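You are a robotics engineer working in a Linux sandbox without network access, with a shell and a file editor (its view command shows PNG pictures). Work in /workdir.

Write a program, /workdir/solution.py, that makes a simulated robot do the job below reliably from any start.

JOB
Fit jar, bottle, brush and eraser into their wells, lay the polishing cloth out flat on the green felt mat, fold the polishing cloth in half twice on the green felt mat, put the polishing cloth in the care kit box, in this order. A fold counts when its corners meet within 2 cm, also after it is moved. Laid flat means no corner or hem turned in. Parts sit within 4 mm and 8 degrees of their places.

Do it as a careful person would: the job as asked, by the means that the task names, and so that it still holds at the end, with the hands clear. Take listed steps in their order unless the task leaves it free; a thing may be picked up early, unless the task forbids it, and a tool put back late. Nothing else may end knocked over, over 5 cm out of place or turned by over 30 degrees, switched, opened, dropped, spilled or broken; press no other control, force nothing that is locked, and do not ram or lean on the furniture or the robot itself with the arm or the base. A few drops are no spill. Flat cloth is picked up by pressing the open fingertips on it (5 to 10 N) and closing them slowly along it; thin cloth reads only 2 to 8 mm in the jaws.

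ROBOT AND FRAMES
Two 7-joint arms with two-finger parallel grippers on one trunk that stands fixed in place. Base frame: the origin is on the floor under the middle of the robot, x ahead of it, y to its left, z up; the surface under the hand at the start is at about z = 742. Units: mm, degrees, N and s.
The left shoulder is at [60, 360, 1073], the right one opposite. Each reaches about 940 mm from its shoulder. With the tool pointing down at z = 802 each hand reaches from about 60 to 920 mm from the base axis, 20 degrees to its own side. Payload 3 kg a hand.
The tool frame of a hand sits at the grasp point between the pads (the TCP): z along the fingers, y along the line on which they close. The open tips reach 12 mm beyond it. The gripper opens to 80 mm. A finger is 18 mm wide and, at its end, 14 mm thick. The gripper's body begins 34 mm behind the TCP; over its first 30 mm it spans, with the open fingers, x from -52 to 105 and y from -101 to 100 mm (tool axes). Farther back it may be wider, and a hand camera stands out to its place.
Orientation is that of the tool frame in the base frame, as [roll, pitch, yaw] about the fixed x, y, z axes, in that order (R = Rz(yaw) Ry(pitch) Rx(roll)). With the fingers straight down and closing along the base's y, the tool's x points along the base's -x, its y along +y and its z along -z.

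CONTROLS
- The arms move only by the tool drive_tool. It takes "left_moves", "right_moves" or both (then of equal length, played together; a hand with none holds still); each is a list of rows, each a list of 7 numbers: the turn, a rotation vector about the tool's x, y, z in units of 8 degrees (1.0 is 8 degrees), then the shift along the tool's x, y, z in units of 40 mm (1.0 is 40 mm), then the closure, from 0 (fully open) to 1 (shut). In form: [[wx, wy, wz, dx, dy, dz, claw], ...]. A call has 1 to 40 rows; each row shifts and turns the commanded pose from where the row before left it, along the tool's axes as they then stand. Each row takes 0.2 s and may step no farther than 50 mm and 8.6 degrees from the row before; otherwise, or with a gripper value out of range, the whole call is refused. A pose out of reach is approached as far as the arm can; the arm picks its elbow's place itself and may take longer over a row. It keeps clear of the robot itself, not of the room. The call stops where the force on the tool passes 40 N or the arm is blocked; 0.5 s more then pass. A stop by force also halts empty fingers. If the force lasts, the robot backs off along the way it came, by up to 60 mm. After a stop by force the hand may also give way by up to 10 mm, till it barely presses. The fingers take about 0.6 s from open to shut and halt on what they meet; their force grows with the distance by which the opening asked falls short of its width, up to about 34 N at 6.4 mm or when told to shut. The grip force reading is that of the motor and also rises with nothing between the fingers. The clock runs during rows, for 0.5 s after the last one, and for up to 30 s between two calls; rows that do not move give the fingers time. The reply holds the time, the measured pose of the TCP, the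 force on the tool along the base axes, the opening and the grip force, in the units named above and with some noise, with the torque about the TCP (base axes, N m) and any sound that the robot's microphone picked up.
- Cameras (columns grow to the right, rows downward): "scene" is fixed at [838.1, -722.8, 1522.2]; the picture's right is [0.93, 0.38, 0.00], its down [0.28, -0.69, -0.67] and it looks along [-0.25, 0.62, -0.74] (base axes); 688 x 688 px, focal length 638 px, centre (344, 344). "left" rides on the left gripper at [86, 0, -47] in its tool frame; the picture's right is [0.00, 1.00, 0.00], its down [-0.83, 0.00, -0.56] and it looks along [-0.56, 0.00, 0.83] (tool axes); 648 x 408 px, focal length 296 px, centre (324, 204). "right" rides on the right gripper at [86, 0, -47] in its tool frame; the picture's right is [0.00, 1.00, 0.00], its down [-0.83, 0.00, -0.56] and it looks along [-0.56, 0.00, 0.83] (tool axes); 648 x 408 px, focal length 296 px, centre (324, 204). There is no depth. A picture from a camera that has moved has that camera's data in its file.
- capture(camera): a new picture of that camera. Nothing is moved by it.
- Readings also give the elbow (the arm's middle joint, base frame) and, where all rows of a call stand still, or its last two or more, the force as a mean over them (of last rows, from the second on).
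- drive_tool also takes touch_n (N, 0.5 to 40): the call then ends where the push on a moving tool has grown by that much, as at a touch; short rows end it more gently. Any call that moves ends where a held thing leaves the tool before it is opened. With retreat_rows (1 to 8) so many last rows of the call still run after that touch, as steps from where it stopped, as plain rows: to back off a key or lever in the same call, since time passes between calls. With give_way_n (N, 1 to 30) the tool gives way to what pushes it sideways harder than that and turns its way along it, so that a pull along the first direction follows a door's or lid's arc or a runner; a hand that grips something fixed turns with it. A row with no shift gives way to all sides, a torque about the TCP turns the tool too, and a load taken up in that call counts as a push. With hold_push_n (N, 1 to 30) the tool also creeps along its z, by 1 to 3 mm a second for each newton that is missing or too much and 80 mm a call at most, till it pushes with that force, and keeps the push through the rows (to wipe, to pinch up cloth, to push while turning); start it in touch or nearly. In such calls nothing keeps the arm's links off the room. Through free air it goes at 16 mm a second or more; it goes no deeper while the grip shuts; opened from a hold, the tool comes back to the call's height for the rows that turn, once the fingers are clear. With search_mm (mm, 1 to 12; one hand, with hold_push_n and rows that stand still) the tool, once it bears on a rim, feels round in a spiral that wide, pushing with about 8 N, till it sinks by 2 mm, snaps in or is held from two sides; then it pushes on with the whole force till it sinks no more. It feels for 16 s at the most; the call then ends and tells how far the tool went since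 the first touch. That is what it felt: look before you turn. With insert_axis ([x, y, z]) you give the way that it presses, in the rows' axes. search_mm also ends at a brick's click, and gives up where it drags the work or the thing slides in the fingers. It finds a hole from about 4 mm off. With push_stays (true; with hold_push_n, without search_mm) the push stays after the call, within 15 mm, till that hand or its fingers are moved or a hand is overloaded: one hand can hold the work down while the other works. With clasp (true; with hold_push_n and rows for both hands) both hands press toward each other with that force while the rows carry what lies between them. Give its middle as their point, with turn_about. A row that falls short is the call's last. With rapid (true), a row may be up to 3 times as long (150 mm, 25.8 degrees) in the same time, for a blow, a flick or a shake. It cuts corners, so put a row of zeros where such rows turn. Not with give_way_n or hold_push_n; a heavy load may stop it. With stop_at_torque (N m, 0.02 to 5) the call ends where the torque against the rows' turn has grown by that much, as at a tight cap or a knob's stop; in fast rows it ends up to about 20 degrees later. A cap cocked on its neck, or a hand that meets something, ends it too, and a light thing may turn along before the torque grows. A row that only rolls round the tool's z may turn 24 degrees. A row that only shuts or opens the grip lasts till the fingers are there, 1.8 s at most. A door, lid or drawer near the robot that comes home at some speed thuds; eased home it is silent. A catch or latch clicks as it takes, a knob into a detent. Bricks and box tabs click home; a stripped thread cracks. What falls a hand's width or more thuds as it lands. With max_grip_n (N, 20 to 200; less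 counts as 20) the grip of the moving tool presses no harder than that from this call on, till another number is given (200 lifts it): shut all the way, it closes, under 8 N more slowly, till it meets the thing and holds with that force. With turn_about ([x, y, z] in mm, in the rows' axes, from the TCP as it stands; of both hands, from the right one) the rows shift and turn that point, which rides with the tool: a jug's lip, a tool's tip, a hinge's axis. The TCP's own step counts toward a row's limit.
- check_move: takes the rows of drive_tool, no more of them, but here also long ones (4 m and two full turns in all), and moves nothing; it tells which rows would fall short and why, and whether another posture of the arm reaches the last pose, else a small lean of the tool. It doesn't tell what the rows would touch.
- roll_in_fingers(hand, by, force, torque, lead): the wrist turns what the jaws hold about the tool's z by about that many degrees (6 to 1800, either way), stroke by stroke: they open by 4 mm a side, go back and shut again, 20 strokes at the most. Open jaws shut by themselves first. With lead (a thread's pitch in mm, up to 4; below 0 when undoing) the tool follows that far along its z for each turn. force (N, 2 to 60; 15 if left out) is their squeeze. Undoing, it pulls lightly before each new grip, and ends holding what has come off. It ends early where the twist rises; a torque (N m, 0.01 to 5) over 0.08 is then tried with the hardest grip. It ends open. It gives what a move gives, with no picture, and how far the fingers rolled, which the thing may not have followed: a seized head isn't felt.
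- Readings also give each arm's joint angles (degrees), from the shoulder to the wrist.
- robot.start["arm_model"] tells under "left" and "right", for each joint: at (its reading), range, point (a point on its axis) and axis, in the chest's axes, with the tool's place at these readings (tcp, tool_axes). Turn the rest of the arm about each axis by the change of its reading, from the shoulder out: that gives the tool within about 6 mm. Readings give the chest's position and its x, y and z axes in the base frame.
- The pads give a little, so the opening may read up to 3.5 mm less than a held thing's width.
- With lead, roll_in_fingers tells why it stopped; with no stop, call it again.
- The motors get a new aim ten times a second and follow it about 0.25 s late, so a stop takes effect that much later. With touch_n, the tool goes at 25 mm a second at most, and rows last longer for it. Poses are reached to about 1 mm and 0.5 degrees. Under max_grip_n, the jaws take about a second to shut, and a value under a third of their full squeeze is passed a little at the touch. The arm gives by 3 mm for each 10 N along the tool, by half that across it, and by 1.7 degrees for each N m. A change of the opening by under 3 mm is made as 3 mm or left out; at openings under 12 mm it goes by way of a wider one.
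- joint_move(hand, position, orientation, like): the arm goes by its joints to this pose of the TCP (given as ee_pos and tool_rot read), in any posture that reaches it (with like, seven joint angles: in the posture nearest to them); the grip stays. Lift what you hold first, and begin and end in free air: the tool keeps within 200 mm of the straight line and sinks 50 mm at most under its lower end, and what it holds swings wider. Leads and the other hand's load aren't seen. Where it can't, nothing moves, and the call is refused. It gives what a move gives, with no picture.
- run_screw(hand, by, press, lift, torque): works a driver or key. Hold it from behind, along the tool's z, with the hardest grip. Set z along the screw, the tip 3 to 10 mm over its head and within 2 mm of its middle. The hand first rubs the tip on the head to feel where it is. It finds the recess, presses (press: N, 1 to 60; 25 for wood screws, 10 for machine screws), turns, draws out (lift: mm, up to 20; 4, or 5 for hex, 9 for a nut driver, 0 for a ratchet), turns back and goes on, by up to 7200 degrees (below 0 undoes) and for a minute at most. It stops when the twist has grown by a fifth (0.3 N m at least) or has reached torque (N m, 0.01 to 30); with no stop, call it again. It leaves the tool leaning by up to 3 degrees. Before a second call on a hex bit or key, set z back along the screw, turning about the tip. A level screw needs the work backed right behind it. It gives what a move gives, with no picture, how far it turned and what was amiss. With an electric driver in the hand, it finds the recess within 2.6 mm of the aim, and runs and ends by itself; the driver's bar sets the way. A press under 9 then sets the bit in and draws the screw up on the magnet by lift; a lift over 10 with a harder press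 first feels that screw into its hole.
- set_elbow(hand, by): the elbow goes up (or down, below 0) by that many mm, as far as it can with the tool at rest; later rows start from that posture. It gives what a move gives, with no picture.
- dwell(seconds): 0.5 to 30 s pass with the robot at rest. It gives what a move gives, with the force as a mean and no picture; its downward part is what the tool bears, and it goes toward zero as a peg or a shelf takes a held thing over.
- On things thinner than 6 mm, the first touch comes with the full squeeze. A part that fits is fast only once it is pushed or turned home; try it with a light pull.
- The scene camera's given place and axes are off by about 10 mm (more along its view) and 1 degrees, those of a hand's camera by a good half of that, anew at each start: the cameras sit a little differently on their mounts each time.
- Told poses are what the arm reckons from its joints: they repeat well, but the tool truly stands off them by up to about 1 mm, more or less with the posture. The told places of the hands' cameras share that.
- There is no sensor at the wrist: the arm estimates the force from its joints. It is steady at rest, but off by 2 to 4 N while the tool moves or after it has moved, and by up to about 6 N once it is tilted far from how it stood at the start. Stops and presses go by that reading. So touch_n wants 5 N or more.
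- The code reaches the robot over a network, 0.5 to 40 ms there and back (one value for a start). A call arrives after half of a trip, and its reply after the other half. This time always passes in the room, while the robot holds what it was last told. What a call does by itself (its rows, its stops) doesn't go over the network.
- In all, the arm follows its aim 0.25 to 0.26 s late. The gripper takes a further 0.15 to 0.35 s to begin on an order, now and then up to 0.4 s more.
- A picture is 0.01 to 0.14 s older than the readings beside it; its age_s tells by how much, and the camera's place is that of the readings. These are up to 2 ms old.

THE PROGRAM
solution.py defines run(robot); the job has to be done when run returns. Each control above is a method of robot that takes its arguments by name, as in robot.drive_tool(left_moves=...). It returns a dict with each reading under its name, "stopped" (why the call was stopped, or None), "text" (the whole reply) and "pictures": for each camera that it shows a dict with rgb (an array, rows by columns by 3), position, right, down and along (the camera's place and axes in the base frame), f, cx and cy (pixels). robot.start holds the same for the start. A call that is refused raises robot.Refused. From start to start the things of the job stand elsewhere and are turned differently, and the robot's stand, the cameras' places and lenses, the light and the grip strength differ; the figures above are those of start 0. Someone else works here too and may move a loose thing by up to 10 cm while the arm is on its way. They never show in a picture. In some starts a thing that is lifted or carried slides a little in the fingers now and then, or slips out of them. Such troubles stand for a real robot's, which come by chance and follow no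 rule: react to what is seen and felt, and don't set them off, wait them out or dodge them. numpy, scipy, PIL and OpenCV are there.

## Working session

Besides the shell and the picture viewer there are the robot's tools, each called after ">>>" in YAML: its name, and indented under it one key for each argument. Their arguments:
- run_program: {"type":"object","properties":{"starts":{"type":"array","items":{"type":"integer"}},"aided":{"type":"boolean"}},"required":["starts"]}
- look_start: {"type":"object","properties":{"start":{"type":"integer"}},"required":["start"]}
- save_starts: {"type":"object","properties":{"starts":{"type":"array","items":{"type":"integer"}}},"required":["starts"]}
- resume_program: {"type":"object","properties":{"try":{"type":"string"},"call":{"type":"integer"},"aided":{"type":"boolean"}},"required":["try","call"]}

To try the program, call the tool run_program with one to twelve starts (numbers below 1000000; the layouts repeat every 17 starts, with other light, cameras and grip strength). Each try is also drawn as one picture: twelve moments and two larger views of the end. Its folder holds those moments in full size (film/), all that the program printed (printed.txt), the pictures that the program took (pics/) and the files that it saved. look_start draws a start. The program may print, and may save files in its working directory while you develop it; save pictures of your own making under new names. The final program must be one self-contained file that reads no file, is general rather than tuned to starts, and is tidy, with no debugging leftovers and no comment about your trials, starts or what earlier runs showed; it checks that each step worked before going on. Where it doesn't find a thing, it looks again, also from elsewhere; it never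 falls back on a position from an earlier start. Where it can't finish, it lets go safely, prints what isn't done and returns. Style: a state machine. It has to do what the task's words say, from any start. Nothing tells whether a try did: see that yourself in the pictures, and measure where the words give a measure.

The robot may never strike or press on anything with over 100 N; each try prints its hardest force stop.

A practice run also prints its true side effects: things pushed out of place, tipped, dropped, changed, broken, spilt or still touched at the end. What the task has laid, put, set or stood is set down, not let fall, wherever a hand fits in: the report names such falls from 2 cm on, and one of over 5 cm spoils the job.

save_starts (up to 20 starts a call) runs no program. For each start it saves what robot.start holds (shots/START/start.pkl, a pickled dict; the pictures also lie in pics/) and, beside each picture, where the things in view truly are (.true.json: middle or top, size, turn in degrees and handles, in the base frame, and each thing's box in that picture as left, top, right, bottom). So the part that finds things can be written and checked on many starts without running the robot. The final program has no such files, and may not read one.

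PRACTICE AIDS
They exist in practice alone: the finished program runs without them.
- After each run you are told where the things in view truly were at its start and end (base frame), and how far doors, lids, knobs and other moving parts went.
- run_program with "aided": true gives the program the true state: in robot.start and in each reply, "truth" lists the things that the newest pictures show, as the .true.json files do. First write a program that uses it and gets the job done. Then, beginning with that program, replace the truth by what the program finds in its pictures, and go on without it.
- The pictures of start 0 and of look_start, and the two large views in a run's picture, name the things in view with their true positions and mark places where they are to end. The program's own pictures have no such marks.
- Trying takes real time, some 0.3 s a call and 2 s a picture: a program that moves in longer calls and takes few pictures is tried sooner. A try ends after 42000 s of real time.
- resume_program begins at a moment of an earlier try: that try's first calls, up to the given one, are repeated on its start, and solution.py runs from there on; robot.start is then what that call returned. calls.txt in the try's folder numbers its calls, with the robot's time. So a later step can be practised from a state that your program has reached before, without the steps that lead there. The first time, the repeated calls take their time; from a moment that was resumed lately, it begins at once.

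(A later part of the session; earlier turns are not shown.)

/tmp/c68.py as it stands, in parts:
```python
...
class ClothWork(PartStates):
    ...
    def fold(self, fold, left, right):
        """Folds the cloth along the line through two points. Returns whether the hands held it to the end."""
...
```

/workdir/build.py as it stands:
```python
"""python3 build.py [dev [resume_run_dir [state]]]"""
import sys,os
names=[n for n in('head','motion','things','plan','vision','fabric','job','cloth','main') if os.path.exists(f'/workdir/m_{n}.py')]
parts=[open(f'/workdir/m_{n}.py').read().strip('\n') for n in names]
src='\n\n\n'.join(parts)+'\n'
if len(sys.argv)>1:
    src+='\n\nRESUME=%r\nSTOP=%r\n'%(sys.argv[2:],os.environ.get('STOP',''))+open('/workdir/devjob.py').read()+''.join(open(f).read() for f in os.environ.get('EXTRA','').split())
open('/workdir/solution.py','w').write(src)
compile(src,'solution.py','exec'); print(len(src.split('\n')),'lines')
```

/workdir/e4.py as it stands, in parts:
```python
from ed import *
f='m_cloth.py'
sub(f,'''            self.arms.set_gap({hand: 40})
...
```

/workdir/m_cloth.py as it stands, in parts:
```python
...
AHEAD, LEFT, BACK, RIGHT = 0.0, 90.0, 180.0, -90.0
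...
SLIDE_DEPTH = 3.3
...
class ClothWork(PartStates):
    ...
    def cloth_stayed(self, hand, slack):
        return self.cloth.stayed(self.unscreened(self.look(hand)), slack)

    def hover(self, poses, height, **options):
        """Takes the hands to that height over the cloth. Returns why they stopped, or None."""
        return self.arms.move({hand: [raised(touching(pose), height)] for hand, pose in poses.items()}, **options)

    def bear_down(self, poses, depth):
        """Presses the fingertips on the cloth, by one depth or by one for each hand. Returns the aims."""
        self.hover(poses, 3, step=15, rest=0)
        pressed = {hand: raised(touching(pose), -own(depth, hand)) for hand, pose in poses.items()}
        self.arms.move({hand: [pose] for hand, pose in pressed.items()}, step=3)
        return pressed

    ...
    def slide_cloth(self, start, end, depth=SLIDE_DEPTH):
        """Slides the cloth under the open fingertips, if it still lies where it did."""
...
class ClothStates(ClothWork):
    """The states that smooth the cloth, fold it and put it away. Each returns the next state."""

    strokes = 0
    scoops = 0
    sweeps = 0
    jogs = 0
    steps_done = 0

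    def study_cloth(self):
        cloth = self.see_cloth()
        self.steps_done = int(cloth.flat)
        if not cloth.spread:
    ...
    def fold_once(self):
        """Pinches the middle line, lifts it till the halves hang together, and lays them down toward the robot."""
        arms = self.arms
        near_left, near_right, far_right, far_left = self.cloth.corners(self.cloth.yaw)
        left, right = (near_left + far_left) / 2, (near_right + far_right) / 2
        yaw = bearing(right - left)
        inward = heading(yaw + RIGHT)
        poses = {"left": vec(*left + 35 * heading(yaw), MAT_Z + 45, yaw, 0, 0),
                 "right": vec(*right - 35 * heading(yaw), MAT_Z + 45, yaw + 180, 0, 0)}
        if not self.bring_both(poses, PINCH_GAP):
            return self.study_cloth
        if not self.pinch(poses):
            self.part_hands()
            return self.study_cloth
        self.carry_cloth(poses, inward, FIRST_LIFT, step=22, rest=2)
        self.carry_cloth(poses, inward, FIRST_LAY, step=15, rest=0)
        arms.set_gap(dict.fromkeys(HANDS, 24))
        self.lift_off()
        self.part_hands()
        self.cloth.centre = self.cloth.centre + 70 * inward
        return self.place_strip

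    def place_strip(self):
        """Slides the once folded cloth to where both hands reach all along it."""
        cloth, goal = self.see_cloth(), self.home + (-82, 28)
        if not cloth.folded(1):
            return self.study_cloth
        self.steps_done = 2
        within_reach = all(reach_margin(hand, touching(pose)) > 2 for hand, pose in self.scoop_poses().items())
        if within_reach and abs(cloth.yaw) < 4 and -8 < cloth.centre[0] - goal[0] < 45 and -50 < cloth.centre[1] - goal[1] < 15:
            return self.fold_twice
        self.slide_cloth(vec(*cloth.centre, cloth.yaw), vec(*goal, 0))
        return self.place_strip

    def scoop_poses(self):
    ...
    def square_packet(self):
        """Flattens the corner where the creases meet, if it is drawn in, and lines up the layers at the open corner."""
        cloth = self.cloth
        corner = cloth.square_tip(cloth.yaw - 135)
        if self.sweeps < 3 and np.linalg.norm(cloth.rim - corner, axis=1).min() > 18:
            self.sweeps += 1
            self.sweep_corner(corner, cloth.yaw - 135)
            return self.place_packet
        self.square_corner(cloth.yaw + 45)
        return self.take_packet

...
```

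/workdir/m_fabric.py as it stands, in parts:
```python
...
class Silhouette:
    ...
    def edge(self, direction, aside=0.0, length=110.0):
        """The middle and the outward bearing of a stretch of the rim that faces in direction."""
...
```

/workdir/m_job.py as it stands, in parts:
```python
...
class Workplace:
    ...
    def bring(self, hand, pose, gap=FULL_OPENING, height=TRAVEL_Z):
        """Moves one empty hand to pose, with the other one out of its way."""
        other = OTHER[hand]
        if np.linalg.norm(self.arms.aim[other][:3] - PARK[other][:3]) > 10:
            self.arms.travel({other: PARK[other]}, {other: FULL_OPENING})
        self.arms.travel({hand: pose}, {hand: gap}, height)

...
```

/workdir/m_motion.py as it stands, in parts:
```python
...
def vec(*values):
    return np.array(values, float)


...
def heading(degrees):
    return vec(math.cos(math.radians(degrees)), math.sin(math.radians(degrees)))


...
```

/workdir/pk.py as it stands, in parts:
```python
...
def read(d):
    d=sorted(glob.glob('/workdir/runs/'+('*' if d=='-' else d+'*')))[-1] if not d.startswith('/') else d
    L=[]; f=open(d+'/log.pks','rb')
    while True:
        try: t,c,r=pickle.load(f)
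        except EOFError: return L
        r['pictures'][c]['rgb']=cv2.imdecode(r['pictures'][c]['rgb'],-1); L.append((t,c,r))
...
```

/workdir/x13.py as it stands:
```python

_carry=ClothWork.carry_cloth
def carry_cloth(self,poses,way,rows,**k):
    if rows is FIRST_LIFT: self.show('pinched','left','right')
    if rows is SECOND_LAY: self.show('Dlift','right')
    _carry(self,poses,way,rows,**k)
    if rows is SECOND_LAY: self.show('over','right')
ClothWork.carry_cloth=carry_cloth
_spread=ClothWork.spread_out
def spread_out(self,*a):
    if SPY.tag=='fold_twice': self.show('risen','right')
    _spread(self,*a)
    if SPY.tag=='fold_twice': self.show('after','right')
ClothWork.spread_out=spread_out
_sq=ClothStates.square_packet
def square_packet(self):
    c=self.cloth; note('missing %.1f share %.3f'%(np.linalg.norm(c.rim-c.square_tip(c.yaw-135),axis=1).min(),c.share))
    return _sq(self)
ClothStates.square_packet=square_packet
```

View /workdir/v/a.jpg

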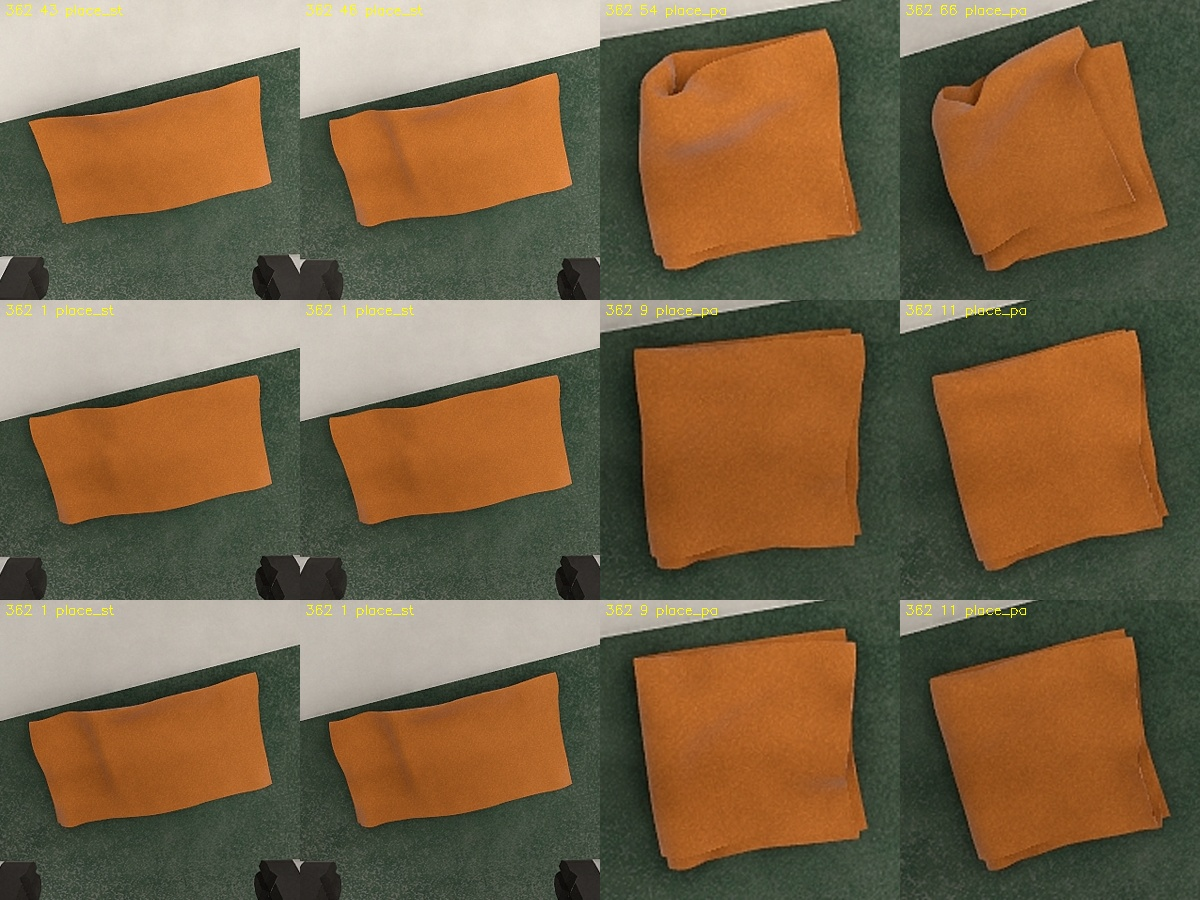

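```bash
cd /workdir; cat ed.py; cp m_cloth.py old_cloth13.txt
python3 - <<'E'
s=open('m_cloth.py').read()
def sub(a,b):
    global s
    assert s.count(a)==1,(a,s.count(a)); s=s.replace(a,b)
sub('''            return self.fold_twice
        self.slide_cloth(vec(*cloth.centre, cloth.yaw), vec(*goal, 0))
        return self.place_strip
''','''            return self.fold_twice if self.creased else self.press_crease
        self.slide_cloth(vec(*cloth.centre, cloth.yaw), vec(*goal, 0))
        return self.place_strip

    def press_crease(self):
        """Presses the middle of the first fold flat; left round, it would buckle in the second fold."""
        cloth = self.cloth
        poses = [vec(*cloth.edge(cloth.yaw + BACK, aside, 50)[0] + 10 * heading(cloth.yaw), 850, cloth.yaw, 0, 0)
                 for aside in (-50, 25, 50, -25)]
        self.bring("right", poses[0], 36)
        if self.cloth_stayed("right", 10):
            for pose in poses:
                self.hover({"right": pose}, 25, step=25, rest=0)
                self.bear_down({"right": pose}, SLIDE_DEPTH)
                self.hover({"right": pose}, 25, step=15, rest=0)
            self.creased = True
        return self.place_strip
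''')
sub('''        self.cloth.centre = self.cloth.centre + 70 * inward
''','''        self.cloth.centre, self.creased = self.cloth.centre + 70 * inward, False
''')
sub('''    strokes = 0
''','''    creased = False
    strokes = 0
''')
sub("self.sweeps < 3","self.sweeps < 1")
open('m_cloth.py','w').write(s)
E
cat m_main.py; grep -n "def bring" -A22 m_job.py; grep -n "def look_at" -A25 m_job.py; grep -n "def stayed" -A18 m_fabric.py; cat rep.py lay.py
```

```text
def sub(f,a,b,cnt=1):
    s=open(f).read(); assert a in s,(f,a); open(f,'w').write(s.replace(a,b,cnt))
def between(f,a,b,new):
    s=open(f).read(); i=s.index(a); j=s.index(b,i) if b else len(s); open(f,'w').write(s[:i]+new+s[j:])
class Job(ClothStates):
    """Runs the states one after another, each a limited number of times."""

    VISITS = 14

    def run(self, state):
        visits = Counter()
        try:
            while state:
                visits[state.__name__, self.part] += 1
                if visits[state.__name__, self.part] > self.VISITS and state != self.choose_part:
                    raise GiveUp(f"{state.__name__} does not succeed")
                state = state()
        except Exception as reason:
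            print(f"Stopped: {reason}.")
        undone = [f"fit the {part.name}" for part in PARTS if part not in self.seated] + [*CLOTH_STEPS[self.steps_done:]]
        print("Not done: " + ", ".join(undone) + "." if undone else "Done.")
        with suppress(self.robot.Refused):
            self.withdraw()

    def withdraw(self):
        """Sets down whatever a hand still holds, and takes both hands clear."""
        arms = self.arms
        for hand in HANDS:
            if arms.gap[hand] == 0 and arms.opening(hand) > 1:
                arms.go(hand, at_height(arms.aim[hand], MAT_Z + 20), step=5, touch_n=6)
                arms.set_gap({hand: min(FULL_OPENING, arms.opening(hand) + 20)})
        arms.travel(PARK, dict.fromkeys(HANDS, FULL_OPENING))


def run(robot):
    job = Job(robot)
    job.run(job.survey)
46:    def bring(self, hand, pose, gap=FULL_OPENING, height=TRAVEL_Z):
47-        """Moves one empty hand to pose, with the other one out of its way."""
48-        other = OTHER[hand]
49-        if np.linalg.norm(self.arms.aim[other][:3] - PARK[other][:3]) > 10:
50-            self.arms.travel({other: PARK[other]}, {other: FULL_OPENING})
51-        self.arms.travel({hand: pose}, {hand: gap}, height)
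52-
53-    def look_at(self, target, height=1000, turn=0, pitches=STEEP):
54-        """A picture of target by the hand nearer to it, turned so far from pointing straight at it."""
55-        hand = "right" if target[1] < 40 else "left"
56-        yaw = bearing(target[:2] - SHOULDERS[hand][:2]) / 2 + (turn if hand == "right" else -turn)
57-        self.bring(hand, look_pose(hand, target[:2], height, yaw, pitches))
58-        return self.look(hand)
59-
60-    def obstacles(self, but=None):
61-        return box_obstacles(self.box) + [Obstacle.of_part(part, place) for part, place in self.places.items()
62-                                          if part != but]
63-
64-    def floor(self, points):
65-        """The points moved down or up onto whatever level lies under them."""
66-        local = self.box.inverse()(points)
67-        inside = np.all(np.abs(local[:, :2]) < np.array(BOX_SIZE) / 2, axis=1)
68-        level = np.where(local[:, 0] > TRAY_CENTRE[0] + TRAY_SIZE[0] / 2, INSERT_TOP, TRAY_FLOOR)
53:    def look_at(self, target, height=1000, turn=0, pitches=STEEP):
54-        """A picture of target by the hand nearer to it, turned so far from pointing straight at it."""
55-        hand = "right" if target[1] < 40 else "left"
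56-        yaw = bearing(target[:2] - SHOULDERS[hand][:2]) / 2 + (turn if hand == "right" else -turn)
57-        self.bring(hand, look_pose(hand, target[:2], height, yaw, pitches))
58-        return self.look(hand)
59-
60-    def obstacles(self, but=None):
61-        return box_obstacles(self.box) + [Obstacle.of_part(part, place) for part, place in self.places.items()
62-                                          if part != but]
63-
64-    def floor(self, points):
65-        """The points moved down or up onto whatever level lies under them."""
66-        local = self.box.inverse()(points)
67-        inside = np.all(np.abs(local[:, :2]) < np.array(BOX_SIZE) / 2, axis=1)
68-        level = np.where(local[:, 0] > TRAY_CENTRE[0] + TRAY_SIZE[0] / 2, INSERT_TOP, TRAY_FLOOR)
69-        return np.c_[points[:, :2], np.where(inside, level, MAT_Z)]
70-
71-    def spots(self, part, points):
72-        """Those of the points, brought onto the floor, where no other part stands."""
73-        spots = self.floor(points)
74-        for other, place in self.places.items():
75-            if other != part:
76-                spots = spots[Obstacle.of_part(other, place).beside(spots) > 4]
77-        return spots
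78-
103:    def stayed(self, view, slack):
104-        """Whether a later picture still shows cloth all over it, but for slack along the rim."""
105-        points = self.points[::23]
106-        points = points[[cv2.pointPolygonTest(self.rim.astype(np.float32), point.tolist(), True) > slack for point in points]]
107-        pixels = view.project(np.insert(points, 2, self.level, axis=1))
108-        shown = view.lookup(view.clear, pixels)
109-        return np.sum(view.lookup(redness(view), pixels)[shown] < 0.07) < 8 + 0.01 * shown.sum()
# python3 rep.py RUN...: one line a try: states, fold-1 pair gaps, scoop openings, spreads on the mat and in the box, force stops
import sys,glob,re,numpy as np
from itertools import groupby
AB={'smooth_cloth':'sm','centre_cloth':'ce','fold_once':'F1','fold_twice':'F2','free_corner':'CORNER','place_strip':'ps','place_packet':'pp','take_packet':'tp','stow_packet':'st','check_packet':'ck','check_parts':'cp','inspect_part':'insp','search_part':'SEARCH','stand_part':'stand','take_part':'t','insert_part':'i','square_packet':'sq','jog_packet':'jog','free_part':'FREE'}
for r in sys.argv[1:]:
  for d in sorted(glob.glob('/workdir/runs/'+r+'*'),key=lambda d:int(d.split('start')[-1])):
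    st='';S=[];Ms=[];f1=[];F=[];sc=[];shut=0;t=0
    for l in open(d+'/trace.txt'):
        if l.startswith('=='):
            st=l.split()[1]; S.append(st); shut=0
            if st=='fold_twice': Ms=[]
        m=re.match(r'\s+truth polishing cloth (\[\[.*\]\])(.*)',l)
        if m:
            C=np.array(eval(m[1])); D=np.linalg.norm(C[:,None]-C[None],axis=2)
            if st=='place_strip': f1.append('%d/%d'%(D[0,3],D[1,2]))
            elif 'fold_twice' in S and st not in('fold_twice',): Ms.append(AB.get(st,st)+'%d'%D.max())
        if l.startswith('#') and 't=' in l:
            t=float(re.search(r't=([\d.]+)',l)[1])
            if re.search('passed its|blocked',l.split('|')[0]) and 'touch_n' not in l: F.append(AB.get(st,st)+l.split()[0])
            if st=='fold_twice':
                if "max_grip_n': 20}" in l: shut=1
                elif shut==1: sc.append('/'.join(re.findall(r' o([\d.]+) g',l))); shut=2
    S=[AB.get(s,s) for s in S if s not in('choose_part','let_go','carry_part','study_cloth','survey')]
    P=open(d+'/printed.txt').read(); m=re.search(r'Stopped: (.*)',P); n=re.search(r'Not done: (.*)',P)
    k=next((i for i,s in enumerate(S) if s in('sm','ce','F1')),len(S))
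    odd=[s for s in S[:k] if s not in('t','i')]
    seq=' '.join(s+(str(c) if c>1 else '') for s,c in((s,len(list(g))) for s,g in groupby(x for x in S[k:] if x not in('ps','pp','ck','cp','st','sq'))))
    print(d.split('start')[-1],'%ds'%t,'t%d i%d'%(S[:k].count('t'),S[:k].count('i')),*odd,'|',seq,'| f1',*dict.fromkeys(f1[:1]+f1[-1:]),'|',*sc,'|',*Ms,'|',*F,m[1][:60] if m else '', n[1][:40] if n and not m else '')
# python3 lay.py run...: layers' corners relative to the bottom one (along, across the diagonal), before the stow, after it, at the end
import sys,glob,re,numpy as np
A=[]
for r in sys.argv[1:]:
  for d in sorted(glob.glob('/workdir/runs/'+r+'*'),key=lambda d:int(d.split('start')[-1])):
    st='';b=a=e=None
    for l in open(d+'/trace.txt'):
        if l.startswith('=='): st=l.split()[1]
        m=re.match(r'\s+truth polishing cloth (\[\[.*\]\])',l)
        if m:
            C=np.array(eval(m[1]),float)
            if st in('place_packet','square_packet','take_packet'): b=C
            elif st in('check_packet','jog_packet','check_parts'):
                a=C if a is None else a; e=C
    if b is None or a is None: continue
    def loc(C,y):
        u=np.array([np.cos(np.radians(y)),np.sin(np.radians(y))]); D=(C-C[0])[[3,2,1],:2]; return np.c_[D@u,D@[-u[1],u[0]]]
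    sp=lambda C:np.linalg.norm(C[:,None]-C[None],axis=2).max()
    B,Aa,E=loc(b,45),loc(a,135),loc(e,135); A.append((B,Aa,E))
    f=lambda M:' '.join('%3d,%3d'%tuple(v) for v in M.round())
    print(d.split('/')[-1].replace('_start',' ').ljust(9),f(B),'|',f(Aa),'|',f(E),'| %d %d %d'%(sp(b),sp(a),sp(e)))
A=np.array(A); print('median   ',*[f(M)+' |' for M in np.median(A,0)]); print('sd       ',*[f(M)+' |' for M in np.std(A,0)])
```

```bash
cd /workdir; EXTRA="x4.py x13.py" python3 build.py dev; python3 -c "import ast;ast.parse(open('solution.py').read())"; cat x4.py | head -30
```

```text
2020 lines

def show(self,tag,*hands):
    old=SPY.tag; SPY.tag=tag; SPY.known.pop('polishing cloth',None)
    for h in hands: self.look(h) if h in HANDS else self.robot.capture(camera=h)
    t=SPY.known.get('polishing cloth'); SPY.tag=old; hs=[h for h in hands if h in HANDS] or ['right']
    SPY.say('   @',tag,t and t[0],t and t[-1],'o',[self.arms.opening(h) for h in hs],self.arms.pose(hs[0])[:3].round().astype(int).tolist())
Job.show=show
```

>>> run_program:
  starts: [368,369,370,371,372,373,374,375,376,377,378,379]
  aided: true

```text
start 368: the program ran to its end; ended at 417 s after 288 calls; force stops 0; side effects: none; picture: runs/142_start368/film.png
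truly, at the start (base frame, mm): shoe cream jar middle [764.0, -85.0, 763.0], turned 102.0 degrees; sole wash bottle middle [612.0, 65.0, 788.0], turned -176.0 degrees; polish brush middle [702.0, -8.0, 760.0], turned -34.0 degrees; suede eraser middle [555.0, 120.0, 758.0], turned -164.0 degrees; polishing cloth middle [719.0, 317.0, 753.0], its own corners [[605.0, 392.0, 744.0], [543.0, 277.0, 743.0], [832.0, 273.0, 743.0], [885.0, 377.0, 748.0]], 39% lying open; green felt mat top [710.0, 35.0, 742.0], turned 90.0 degrees; care kit box top [616.0, -270.0, 746.0], turned -90.0 degrees; care kit box middle [655.0, -270.0, 755.0], turned -90.0 degrees; number one cube middle [580.0, 590.0, 754.0], turned -96.0 degrees; harbour style block middle [642.0, 595.0, 754.0], turned -87.0 degrees
truly, at the end (base frame, mm): shoe cream jar middle [758.0, -204.0, 771.0], turned 102.0 degrees; sole wash bottle middle [758.0, -262.0, 796.0], turned -176.0 degrees; polish brush middle [773.0, -327.0, 768.0], turned -90.0 degrees; suede eraser middle [736.0, -328.0, 766.0], turned 89.0 degrees; polishing cloth middle [588.0, -243.0, 750.0], its own corners [[516.0, -171.0, 747.0], [521.0, -172.0, 758.0], [517.0, -172.0, 758.0], [516.0, -175.0, 750.0]], 27% lying open; green felt mat top [710.0, 35.0, 742.0], turned 90.0 degrees; care kit box top [616.0, -270.0, 746.0], turned -90.0 degrees; number one cube middle [580.0, 590.0, 754.0], turned -96.0 degrees; harbour style block middle [642.0, 595.0, 754.0], turned -87.0 degrees; care kit box middle [655.0, -270.0, 755.0], turned -90.0 degrees
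smooth_cloth smooth_cloth centre_cloth fold_once press_crease fold_twice square_packet take_packet stow_packet check_packet jog_packet check_packet check_parts Done.

start 369: the program ran to its end; ended at 471 s after 337 calls; force stops 0; side effects: none; picture: runs/142_start369/film.png
truly, at the start (base frame, mm): shoe cream jar middle [666.0, 25.0, 763.0], turned -87.0 degrees; sole wash bottle middle [520.0, -205.0, 788.0], turned 9.0 degrees; polish brush middle [651.0, -115.0, 760.0], turned 160.0 degrees; suede eraser middle [566.0, -117.0, 758.0], turned -175.0 degrees; polishing cloth middle [714.0, 209.0, 753.0], its own corners [[621.0, 310.0, 744.0], [534.0, 209.0, 743.0], [813.0, 140.0, 743.0], [889.0, 227.0, 749.0]], 39% lying open; green felt mat top [710.0, -65.0, 742.0], turned 90.0 degrees; care kit box top [616.0, -370.0, 746.0], turned -90.0 degrees; care kit box middle [655.0, -370.0, 755.0], turned -90.0 degrees; harbour style block middle [642.0, 495.0, 754.0], turned -87.0 degrees; number one cube middle [580.0, 490.0, 754.0], turned -96.0 degrees; sale header middle [780.0, 510.0, 781.0], turned -90.0 degrees; header rack middle [780.0, 510.0, 750.0], turned -90.0 degrees
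truly, at the end (base frame, mm): shoe cream jar middle [758.0, -304.0, 771.0], turned -88.0 degrees; sole wash bottle middle [757.0, -362.0, 796.0], turned 6.0 degrees; polish brush middle [773.0, -428.0, 768.0], turned -90.0 degrees; suede eraser middle [736.0, -428.0, 766.0], turned 90.0 degrees; polishing cloth middle [590.0, -343.0, 750.0], its own corners [[516.0, -271.0, 747.0], [523.0, -272.0, 756.0], [518.0, -274.0, 756.0], [516.0, -272.0, 749.0]], 27% lying open; green felt mat top [710.0, -65.0, 742.0], turned 90.0 degrees; care kit box top [616.0, -370.0, 746.0], turned -90.0 degrees; number one cube middle [580.0, 490.0, 754.0], turned -96.0 degrees; dune style block middle [580.0, 580.0, 754.0], turned -90.0 degrees; harbour style block middle [642.0, 495.0, 754.0], turned -87.0 degrees; number zero cube middle [642.0, 580.0, 754.0], turned -82.0 degrees; care kit box middle [655.0, -370.0, 755.0], turned -90.0 degrees; meadow style block middle [704.0, 580.0, 754.0], turned -88.0 degrees; sale header middle [780.0, 510.0, 781.0], turned -90.0 degrees; header rack middle [780.0, 510.0, 750.0], turned -90.0 degrees
search_part inspect_part smooth_cloth smooth_cloth centre_cloth fold_once press_crease fold_twice square_packet take_packet stow_packet check_packet jog_packet check_packet check_parts Done.

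start 370: the program ran to its end; ended at 430 s after 307 calls; force stops 0; side effects: none; picture: runs/142_start370/film.png
truly, at the start (base frame, mm): shoe cream jar middle [706.0, 69.0, 763.0], turned 170.0 degrees; sole wash bottle middle [784.0, -78.0, 788.0], turned -11.0 degrees; polish brush middle [726.0, -147.0, 760.0], turned -179.0 degrees; suede eraser middle [636.0, 81.0, 758.0], turned 128.0 degrees; polishing cloth middle [753.0, 277.0, 753.0], its own corners [[628.0, 332.0, 744.0], [587.0, 206.0, 743.0], [872.0, 253.0, 743.0], [907.0, 364.0, 749.0]], 39% lying open; green felt mat top [760.0, -15.0, 742.0], turned 90.0 degrees; care kit box top [666.0, -320.0, 746.0], turned -90.0 degrees; care kit box middle [705.0, -320.0, 755.0], turned -90.0 degrees; number one cube middle [630.0, 540.0, 754.0], turned -96.0 degrees; harbour style block middle [692.0, 545.0, 754.0], turned -87.0 degrees; sale header middle [830.0, 560.0, 781.0], turned -90.0 degrees
truly, at the end (base frame, mm): shoe cream jar middle [807.0, -254.0, 771.0], turned 170.0 degrees; sole wash bottle middle [807.0, -312.0, 796.0], turned -11.0 degrees; polish brush middle [824.0, -378.0, 768.0], turned -90.0 degrees; suede eraser middle [786.0, -377.0, 766.0], turned 90.0 degrees; polishing cloth middle [638.0, -292.0, 751.0], its own corners [[566.0, -223.0, 747.0], [570.0, -223.0, 757.0], [566.0, -222.0, 757.0], [566.0, -228.0, 749.0]], 26% lying open; green felt mat top [760.0, -15.0, 742.0], turned 90.0 degrees; care kit box top [666.0, -320.0, 746.0], turned -90.0 degrees; number one cube middle [630.0, 540.0, 754.0], turned -96.0 degrees; dune style block middle [630.0, 630.0, 754.0], turned -90.0 degrees; harbour style block middle [692.0, 545.0, 754.0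], turned -87.0 degrees; number zero cube middle [692.0, 630.0, 754.0], turned -82.0 degrees; care kit box middle [705.0, -320.0, 755.0], turned -90.0 degrees
smooth_cloth smooth_cloth centre_cloth fold_once press_crease fold_twice square_packet take_packet stow_packet check_packet jog_packet check_packet check_parts Done.

start 371: the program ran to its end; ended at 426 s after 298 calls; force stops 0; side effects: none; picture: runs/142_start371/film.png
truly, at the start (base frame, mm): shoe cream jar middle [715.0, -62.0, 763.0], turned 164.0 degrees; sole wash bottle middle [607.0, -32.0, 788.0], turned -163.0 degrees; polish brush middle [508.0, -128.0, 760.0], turned 117.0 degrees; suede eraser middle [784.0, -142.0, 758.0], turned -76.0 degrees; polishing cloth middle [694.0, 143.0, 753.0], its own corners [[587.0, 227.0, 744.0], [517.0, 114.0, 743.0], [805.0, 93.0, 743.0], [864.0, 192.0, 750.0]], 39% lying open; green felt mat top [710.0, -115.0, 742.0], turned 90.0 degrees; care kit box top [616.0, -420.0, 746.0], turned -90.0 degrees; care kit box middle [655.0, -420.0, 755.0], turned -90.0 degrees
truly, at the end (base frame, mm): shoe cream jar middle [757.0, -353.0, 771.0], turned 164.0 degrees; sole wash bottle middle [757.0, -411.0, 796.0], turned -163.0 degrees; polish brush middle [772.0, -477.0, 768.0], turned 90.0 degrees; suede eraser middle [734.0, -477.0, 766.0], turned -90.0 degrees; polishing cloth middle [587.0, -391.0, 750.0], its own corners [[516.0, -320.0, 747.0], [523.0, -321.0, 757.0], [516.0, -320.0, 754.0], [516.0, -321.0, 749.0]], 26% lying open; green felt mat top [710.0, -115.0, 742.0], turned 90.0 degrees; care kit box top [616.0, -420.0, 746.0], turned -90.0 degrees; number one cube middle [580.0, 440.0, 754.0], turned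 -96.0 degrees; dune style block middle [580.0, 530.0, 754.0], turned -90.0 degrees; harbour style block middle [642.0, 445.0, 754.0], turned -87.0 degrees; number zero cube middle [642.0, 530.0, 754.0], turned -82.0 degrees; care kit box middle [655.0, -420.0, 755.0], turned -90.0 degrees; meadow style block middle [704.0, 530.0, 754.0], turned -88.0 degrees; sale header middle [780.0, 460.0, 781.0], turned -90.0 degrees; header rack middle [780.0, 460.0, 750.0], turned -90.0 degrees
inspect_part smooth_cloth smooth_cloth centre_cloth fold_once press_crease fold_twice square_packet take_packet stow_packet check_packet jog_packet check_packet check_parts Done.

start 372: the program ran to its end; ended at 536 s after 367 calls; force stops 0; side effects: none; picture: runs/142_start372/film.png
truly, at the start (base frame, mm): shoe cream jar middle [718.0, -70.0, 763.0], turned -51.0 degrees; sole wash bottle middle [577.0, 77.0, 788.0], turned -21.0 degrees; polish brush middle [578.0, -12.0, 760.0], turned -5.0 degrees; suede eraser middle [709.0, 53.0, 758.0], turned -177.0 degrees; polishing cloth middle [725.0, 266.0, 753.0], its own corners [[624.0, 358.0, 744.0], [546.0, 250.0, 743.0], [830.0, 207.0, 743.0], [899.0, 296.0, 750.0]], 39% lying open; green felt mat top [710.0, 35.0, 742.0], turned 90.0 degrees; care kit box top [616.0, -270.0, 746.0], turned -90.0 degrees; care kit box middle [655.0, -270.0, 755.0], turned -90.0 degrees; number one cube middle [580.0, 590.0, 754.0], turned -96.0 degrees
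truly, at the end (base frame, mm): shoe cream jar middle [758.0, -204.0, 771.0], turned -37.0 degrees; sole wash bottle middle [758.0, -261.0, 796.0], turned -23.0 degrees; polish brush middle [773.0, -328.0, 768.0], turned 89.0 degrees; suede eraser middle [734.0, -328.0, 766.0], turned 90.0 degrees; polishing cloth middle [590.0, -242.0, 750.0], its own corners [[523.0, -171.0, 747.0], [527.0, -173.0, 757.0], [516.0, -174.0, 756.0], [516.0, -171.0, 748.0]], 27% lying open; green felt mat top [710.0, 35.0, 742.0], turned 90.0 degrees; care kit box top [616.0, -270.0, 746.0], turned -90.0 degrees; number one cube middle [580.0, 590.0, 754.0], turned -96.0 degrees; harbour style block middle [642.0, 595.0, 754.0], turned -87.0 degrees; dune style block middle [580.0, 680.0, 754.0], turned -90.0 degrees; care kit box middle [655.0, -270.0, 755.0], turned -90.0 degrees; number zero cube middle [642.0, 680.0, 754.0], turned -82.0 degrees
inspect_part inspect_part inspect_part smooth_cloth smooth_cloth centre_cloth fold_once press_crease fold_twice fold_twice square_packet take_packet stow_packet check_packet jog_packet check_packet check_parts Done.

start 373: the program ran to its end; ended at 443 s after 310 calls; force stops 0; side effects: none; picture: runs/142_start373/film.png
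truly, at the start (base frame, mm): shoe cream jar middle [576.0, -161.0, 763.0], turned -24.0 degrees; sole wash bottle middle [564.0, -26.0, 788.0], turned 89.0 degrees; polish brush middle [755.0, -20.0, 760.0], turned 97.0 degrees; suede eraser middle [730.0, -126.0, 758.0], turned -45.0 degrees; polishing cloth middle [741.0, 130.0, 753.0], its own corners [[636.0, 217.0, 744.0], [563.0, 106.0, 743.0], [849.0, 75.0, 743.0], [914.0, 169.0, 750.0]], 39% lying open; green felt mat top [710.0, -65.0, 742.0], turned 90.0 degrees; care kit box top [616.0, -370.0, 746.0], turned -90.0 degrees; care kit box middle [655.0, -370.0, 755.0], turned -90.0 degrees; number one cube middle [580.0, 490.0, 754.0], turned -96.0 degrees; harbour style block middle [642.0, 495.0, 754.0], turned -87.0 degrees
truly, at the end (base frame, mm): shoe cream jar middle [757.0, -304.0, 771.0], turned -20.0 degrees; sole wash bottle middle [758.0, -362.0, 796.0], turned 89.0 degrees; polish brush middle [774.0, -427.0, 768.0], turned 90.0 degrees; suede eraser middle [736.0, -428.0, 766.0], turned -90.0 degrees; polishing cloth middle [589.0, -343.0, 751.0], its own corners [[516.0, -271.0, 747.0], [518.0, -273.0, 759.0], [516.0, -277.0, 759.0], [516.0, -278.0, 757.0]], 27% lying open; green felt mat top [710.0, -65.0, 742.0], turned 90.0 degrees; care kit box top [616.0, -370.0, 746.0], turned -90.0 degrees; harbour style block middle [642.0, 495.0, 754.0], turned -87.0 degrees; care kit box middle [655.0, -370.0, 755.0], turned -90.0 degrees
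inspect_part smooth_cloth smooth_cloth centre_cloth fold_once press_crease fold_twice square_packet take_packet stow_packet check_packet jog_packet check_packet check_parts Done.

start 374: the program ran to its end; ended at 491 s after 349 calls; force stops 0; side effects: none; picture: runs/142_start374/film.png
truly, at the start (base frame, mm): shoe cream jar middle [779.0, 176.0, 763.0], turned 117.0 degrees; sole wash bottle middle [700.0, -105.0, 788.0], turned -44.0 degrees; polish brush middle [730.0, 13.0, 760.0], turned -164.0 degrees; suede eraser middle [550.0, 39.0, 758.0], turned -73.0 degrees; polishing cloth middle [722.0, 338.0, 753.0], its own corners [[606.0, 411.0, 744.0], [550.0, 291.0, 743.0], [836.0, 298.0, 743.0], [887.0, 401.0, 749.0]], 40% lying open; green felt mat top [710.0, 35.0, 742.0], turned 90.0 degrees; care kit box top [616.0, -270.0, 746.0], turned -90.0 degrees; care kit box middle [655.0, -270.0, 755.0], turned -90.0 degrees
truly, at the end (base frame, mm): shoe cream jar middle [757.0, -204.0, 771.0], turned 119.0 degrees; sole wash bottle middle [757.0, -261.0, 796.0], turned -44.0 degrees; polish brush middle [772.0, -327.0, 768.0], turned -90.0 degrees; suede eraser middle [734.0, -328.0, 766.0], turned -90.0 degrees; polishing cloth middle [589.0, -243.0, 750.0], its own corners [[519.0, -171.0, 747.0], [524.0, -172.0, 756.0], [518.0, -175.0, 756.0], [516.0, -171.0, 749.0]], 26% lying open; green felt mat top [710.0, 35.0, 742.0], turned 90.0 degrees; care kit box top [616.0, -270.0, 746.0], turned -90.0 degrees; care kit box middle [655.0, -270.0, 755.0], turned -90.0 degrees
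inspect_part inspect_part inspect_part smooth_cloth smooth_cloth centre_cloth fold_once press_crease fold_twice square_packet take_packet stow_packet check_packet jog_packet check_packet check_parts Done.

start 375: the program ran to its end; ended at 459 s after 313 calls; force stops 1, the hardest at 40 N; side effects: none; picture: runs/142_start375/film.png
truly, at the start (base frame, mm): shoe cream jar middle [771.0, 137.0, 763.0], turned 8.0 degrees; sole wash bottle middle [644.0, 92.0, 788.0], turned 176.0 degrees; polish brush middle [727.0, -63.0, 760.0], turned -42.0 degrees; suede eraser middle [636.0, -26.0, 758.0], turned 113.0 degrees; polishing cloth middle [732.0, 289.0, 753.0], its own corners [[635.0, 385.0, 744.0], [553.0, 282.0, 743.0], [834.0, 224.0, 743.0], [907.0, 314.0, 749.0]], 39% lying open; green felt mat top [710.0, 35.0, 742.0], turned 90.0 degrees; care kit box top [616.0, -270.0, 746.0], turned -90.0 degrees; care kit box middle [655.0, -270.0, 755.0], turned -90.0 degrees; number one cube middle [580.0, 590.0, 754.0], turned -96.0 degrees; harbour style block middle [642.0, 595.0, 754.0], turned -87.0 degrees
truly, at the end (base frame, mm): shoe cream jar middle [757.0, -203.0, 771.0], turned -1.0 degrees; sole wash bottle middle [758.0, -262.0, 796.0], turned 175.0 degrees; polish brush middle [772.0, -328.0, 768.0], turned -90.0 degrees; suede eraser middle [735.0, -327.0, 766.0], turned 90.0 degrees; polishing cloth middle [589.0, -243.0, 750.0], its own corners [[516.0, -171.0, 747.0], [523.0, -171.0, 756.0], [519.0, -172.0, 756.0], [516.0, -174.0, 749.0]], 27% lying open; green felt mat top [710.0, 35.0, 742.0], turned 90.0 degrees; care kit box top [616.0, -270.0, 746.0], turned -90.0 degrees; care kit box middle [655.0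, -270.0, 755.0], turned -90.0 degrees
stand_part inspect_part smooth_cloth smooth_cloth centre_cloth fold_once press_crease fold_twice square_packet take_packet stow_packet check_packet jog_packet check_packet check_parts Done.

start 376: the program ran to its end; ended at 717 s after 474 calls; force stops 0; side effects: none; picture: runs/142_start376/film.png
truly, at the start (base frame, mm): shoe cream jar middle [651.0, -91.0, 763.0], turned 116.0 degrees; sole wash bottle middle [700.0, 81.0, 788.0], turned -176.0 degrees; polish brush middle [536.0, -148.0, 760.0], turned -88.0 degrees; suede eraser middle [670.0, -207.0, 758.0], turned -46.0 degrees; polishing cloth middle [694.0, 240.0, 753.0], its own corners [[586.0, 324.0, 744.0], [517.0, 210.0, 743.0], [804.0, 189.0, 743.0], [865.0, 286.0, 746.0]], 40% lying open; green felt mat top [710.0, -65.0, 742.0], turned 90.0 degrees; care kit box top [616.0, -370.0, 746.0], turned -90.0 degrees; care kit box middle [655.0, -370.0, 755.0], turned -90.0 degrees
truly, at the end (base frame, mm): shoe cream jar middle [757.0, -304.0, 771.0], turned 116.0 degrees; sole wash bottle middle [757.0, -362.0, 796.0], turned -176.0 degrees; polish brush middle [773.0, -428.0, 768.0], turned -90.0 degrees; suede eraser middle [735.0, -429.0, 766.0], turned 91.0 degrees; polishing cloth middle [590.0, -342.0, 750.0], its own corners [[531.0, -271.0, 747.0], [526.0, -271.0, 759.0], [521.0, -272.0, 752.0], [520.0, -271.0, 748.0]], 27% lying open; green felt mat top [710.0, -65.0, 742.0], turned 90.0 degrees; care kit box top [616.0, -370.0, 746.0], turned -90.0 degrees; harbour style block middle [642.0, 495.0, 754.0], turned -87.0 degrees; care kit box middle [655.0, -370.0, 755.0], turned -90.0 degrees; sale header middle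 [780.0, 510.0, 781.0], turned -90.0 degrees
inspect_part inspect_part smooth_cloth smooth_cloth centre_cloth fold_once press_crease fold_twice fold_twice fold_twice fold_twice fold_twice fold_twice fold_twice square_packet take_packet stow_packet check_packet jog_packet check_packet check_parts Done.

start 377: the program ran to its end; ended at 396 s after 280 calls; force stops 0; side effects: none; picture: runs/142_start377/film.png
truly, at the start (base frame, mm): shoe cream jar middle [721.0, 160.0, 763.0], turned -170.0 degrees; sole wash bottle middle [563.0, -6.0, 788.0], turned 32.0 degrees; polish brush middle [727.0, 20.0, 760.0], turned -111.0 degrees; suede eraser middle [626.0, 75.0, 758.0], turned 134.0 degrees; polishing cloth middle [722.0, 270.0, 753.0], its own corners [[614.0, 352.0, 744.0], [546.0, 240.0, 743.0], [833.0, 219.0, 743.0], [892.0, 317.0, 747.0]], 38% lying open; green felt mat top [710.0, 35.0, 742.0], turned 90.0 degrees; care kit box top [616.0, -270.0, 746.0], turned -90.0 degrees; care kit box middle [655.0, -270.0, 755.0], turned -90.0 degrees; number one cube middle [580.0, 590.0, 754.0], turned -96.0 degrees; harbour style block middle [642.0, 595.0, 754.0], turned -87.0 degrees; sale header middle [780.0, 610.0, 781.0], turned -90.0 degrees; dune style block middle [580.0, 680.0, 754.0], turned -90.0 degrees; number zero cube middle [642.0, 680.0, 754.0], turned -82.0 degrees; header rack middle [780.0, 610.0, 750.0], turned -90.0 degrees
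truly, at the end (base frame, mm): shoe cream jar middle [758.0, -205.0, 771.0], turned -170.0 degrees; sole wash bottle middle [758.0, -262.0, 796.0], turned 32.0 degrees; polish brush middle [773.0, -328.0, 768.0], turned -90.0 degrees; suede eraser middle [736.0, -328.0, 766.0], turned 90.0 degrees; polishing cloth middle [588.0, -242.0, 750.0], its own corners [[516.0, -171.0, 747.0], [518.0, -172.0, 760.0], [517.0, -176.0, 759.0], [516.0, -172.0, 750.0]], 26% lying open; green felt mat top [710.0, 35.0, 742.0], turned 90.0 degrees; care kit box top [616.0, -270.0, 746.0], turned -90.0 degrees; number one cube middle [580.0, 590.0, 754.0], turned -96.0 degrees; harbour style block middle [642.0, 595.0, 754.0], turned -87.0 degrees; care kit box middle [655.0, -270.0, 755.0], turned -90.0 degrees
smooth_cloth smooth_cloth centre_cloth fold_once press_crease fold_twice square_packet take_packet stow_packet check_packet jog_packet check_packet check_parts Done.

start 378: the program ran to its end; ended at 457 s after 313 calls; force stops 0; side effects: none; picture: runs/142_start378/film.png
truly, at the start (base frame, mm): shoe cream jar middle [574.0, 50.0, 763.0], turned 173.0 degrees; sole wash bottle middle [753.0, 34.0, 788.0], turned 107.0 degrees; polish brush middle [727.0, -106.0, 760.0], turned 113.0 degrees; suede eraser middle [575.0, -182.0, 758.0], turned 45.0 degrees; polishing cloth middle [705.0, 216.0, 753.0], its own corners [[593.0, 294.0, 744.0], [530.0, 177.0, 743.0], [818.0, 170.0, 743.0], [873.0, 269.0, 750.0]], 38% lying open; green felt mat top [710.0, -65.0, 742.0], turned 90.0 degrees; care kit box top [616.0, -370.0, 746.0], turned -90.0 degrees; care kit box middle [655.0, -370.0, 755.0], turned -90.0 degrees; harbour style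 block middle [642.0, 495.0, 754.0], turned -87.0 degrees; number one cube middle [580.0, 490.0, 754.0], turned -96.0 degrees; sale header middle [780.0, 510.0, 781.0], turned -90.0 degrees; header rack middle [780.0, 510.0, 750.0], turned -90.0 degrees
truly, at the end (base frame, mm): shoe cream jar middle [758.0, -304.0, 771.0], turned 173.0 degrees; sole wash bottle middle [758.0, -361.0, 796.0], turned 108.0 degrees; polish brush middle [773.0, -427.0, 768.0], turned 90.0 degrees; suede eraser middle [735.0, -427.0, 766.0], turned 90.0 degrees; polishing cloth middle [589.0, -342.0, 752.0], its own corners [[516.0, -271.0, 747.0], [529.0, -273.0, 761.0], [516.0, -274.0, 753.0], [518.0, -271.0, 753.0]], 26% lying open; green felt mat top [710.0, -65.0, 742.0], turned 90.0 degrees; care kit box top [616.0, -370.0, 746.0], turned -90.0 degrees; number one cube middle [580.0, 490.0, 754.0], turned -96.0 degrees; harbour style block middle [642.0, 495.0, 754.0], turned -87.0 degrees; care kit box middle [655.0, -370.0, 755.0], turned -90.0 degrees; sale header middle [780.0, 510.0, 781.0], turned -90.0 degrees; header rack middle [780.0, 510.0, 750.0], turned -90.0 degrees
smooth_cloth smooth_cloth centre_cloth fold_once press_crease fold_twice square_packet square_packet take_packet stow_packet check_packet jog_packet check_packet check_parts Done.

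start 379: the program ran to its end; ended at 477 s after 331 calls; force stops 1, the hardest at 40 N; side effects: none; picture: runs/142_start379/film.png
truly, at the start (base frame, mm): shoe cream jar middle [588.0, 87.0, 763.0], turned 40.0 degrees; sole wash bottle middle [768.0, -9.0, 788.0], turned -25.0 degrees; polish brush middle [497.0, -53.0, 760.0], turned 88.0 degrees; suede eraser middle [638.0, 172.0, 758.0], turned -173.0 degrees; polishing cloth middle [704.0, 322.0, 753.0], its own corners [[604.0, 415.0, 744.0], [526.0, 306.0, 743.0], [809.0, 261.0, 743.0], [877.0, 353.0, 747.0]], 39% lying open; green felt mat top [710.0, 35.0, 742.0], turned 90.0 degrees; care kit box top [616.0, -270.0, 746.0], turned -90.0 degrees; care kit box middle [655.0, -270.0, 755.0], turned -90.0 degrees; number one cube middle [580.0, 590.0, 754.0], turned -96.0 degrees; harbour style block middle [642.0, 595.0, 754.0], turned -87.0 degrees
truly, at the end (base frame, mm): shoe cream jar middle [756.0, -203.0, 771.0], turned 37.0 degrees; sole wash bottle middle [757.0, -261.0, 796.0], turned -25.0 degrees; polish brush middle [772.0, -328.0, 768.0], turned 90.0 degrees; suede eraser middle [736.0, -328.0, 766.0], turned 90.0 degrees; polishing cloth middle [589.0, -242.0, 750.0], its own corners [[516.0, -171.0, 747.0], [520.0, -171.0, 757.0], [517.0, -171.0, 750.0], [516.0, -172.0, 749.0]], 27% lying open; green felt mat top [710.0, 35.0, 742.0], turned 90.0 degrees; care kit box top [616.0, -270.0, 746.0], turned -90.0 degrees; number one cube middle [580.0, 590.0, 754.0], turned -96.0 degrees; harbour style block middle [642.0, 595.0, 754.0], turned -87.0 degrees; dune style block middle [580.0, 680.0, 754.0], turned -90.0 degrees; care kit box middle [655.0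, -270.0, 755.0], turned -90.0 degrees; number zero cube middle [642.0, 680.0, 754.0], turned -82.0 degrees
inspect_part inspect_part smooth_cloth smooth_cloth centre_cloth fold_once press_crease fold_twice square_packet take_packet stow_packet check_packet jog_packet check_packet check_parts Done.
```

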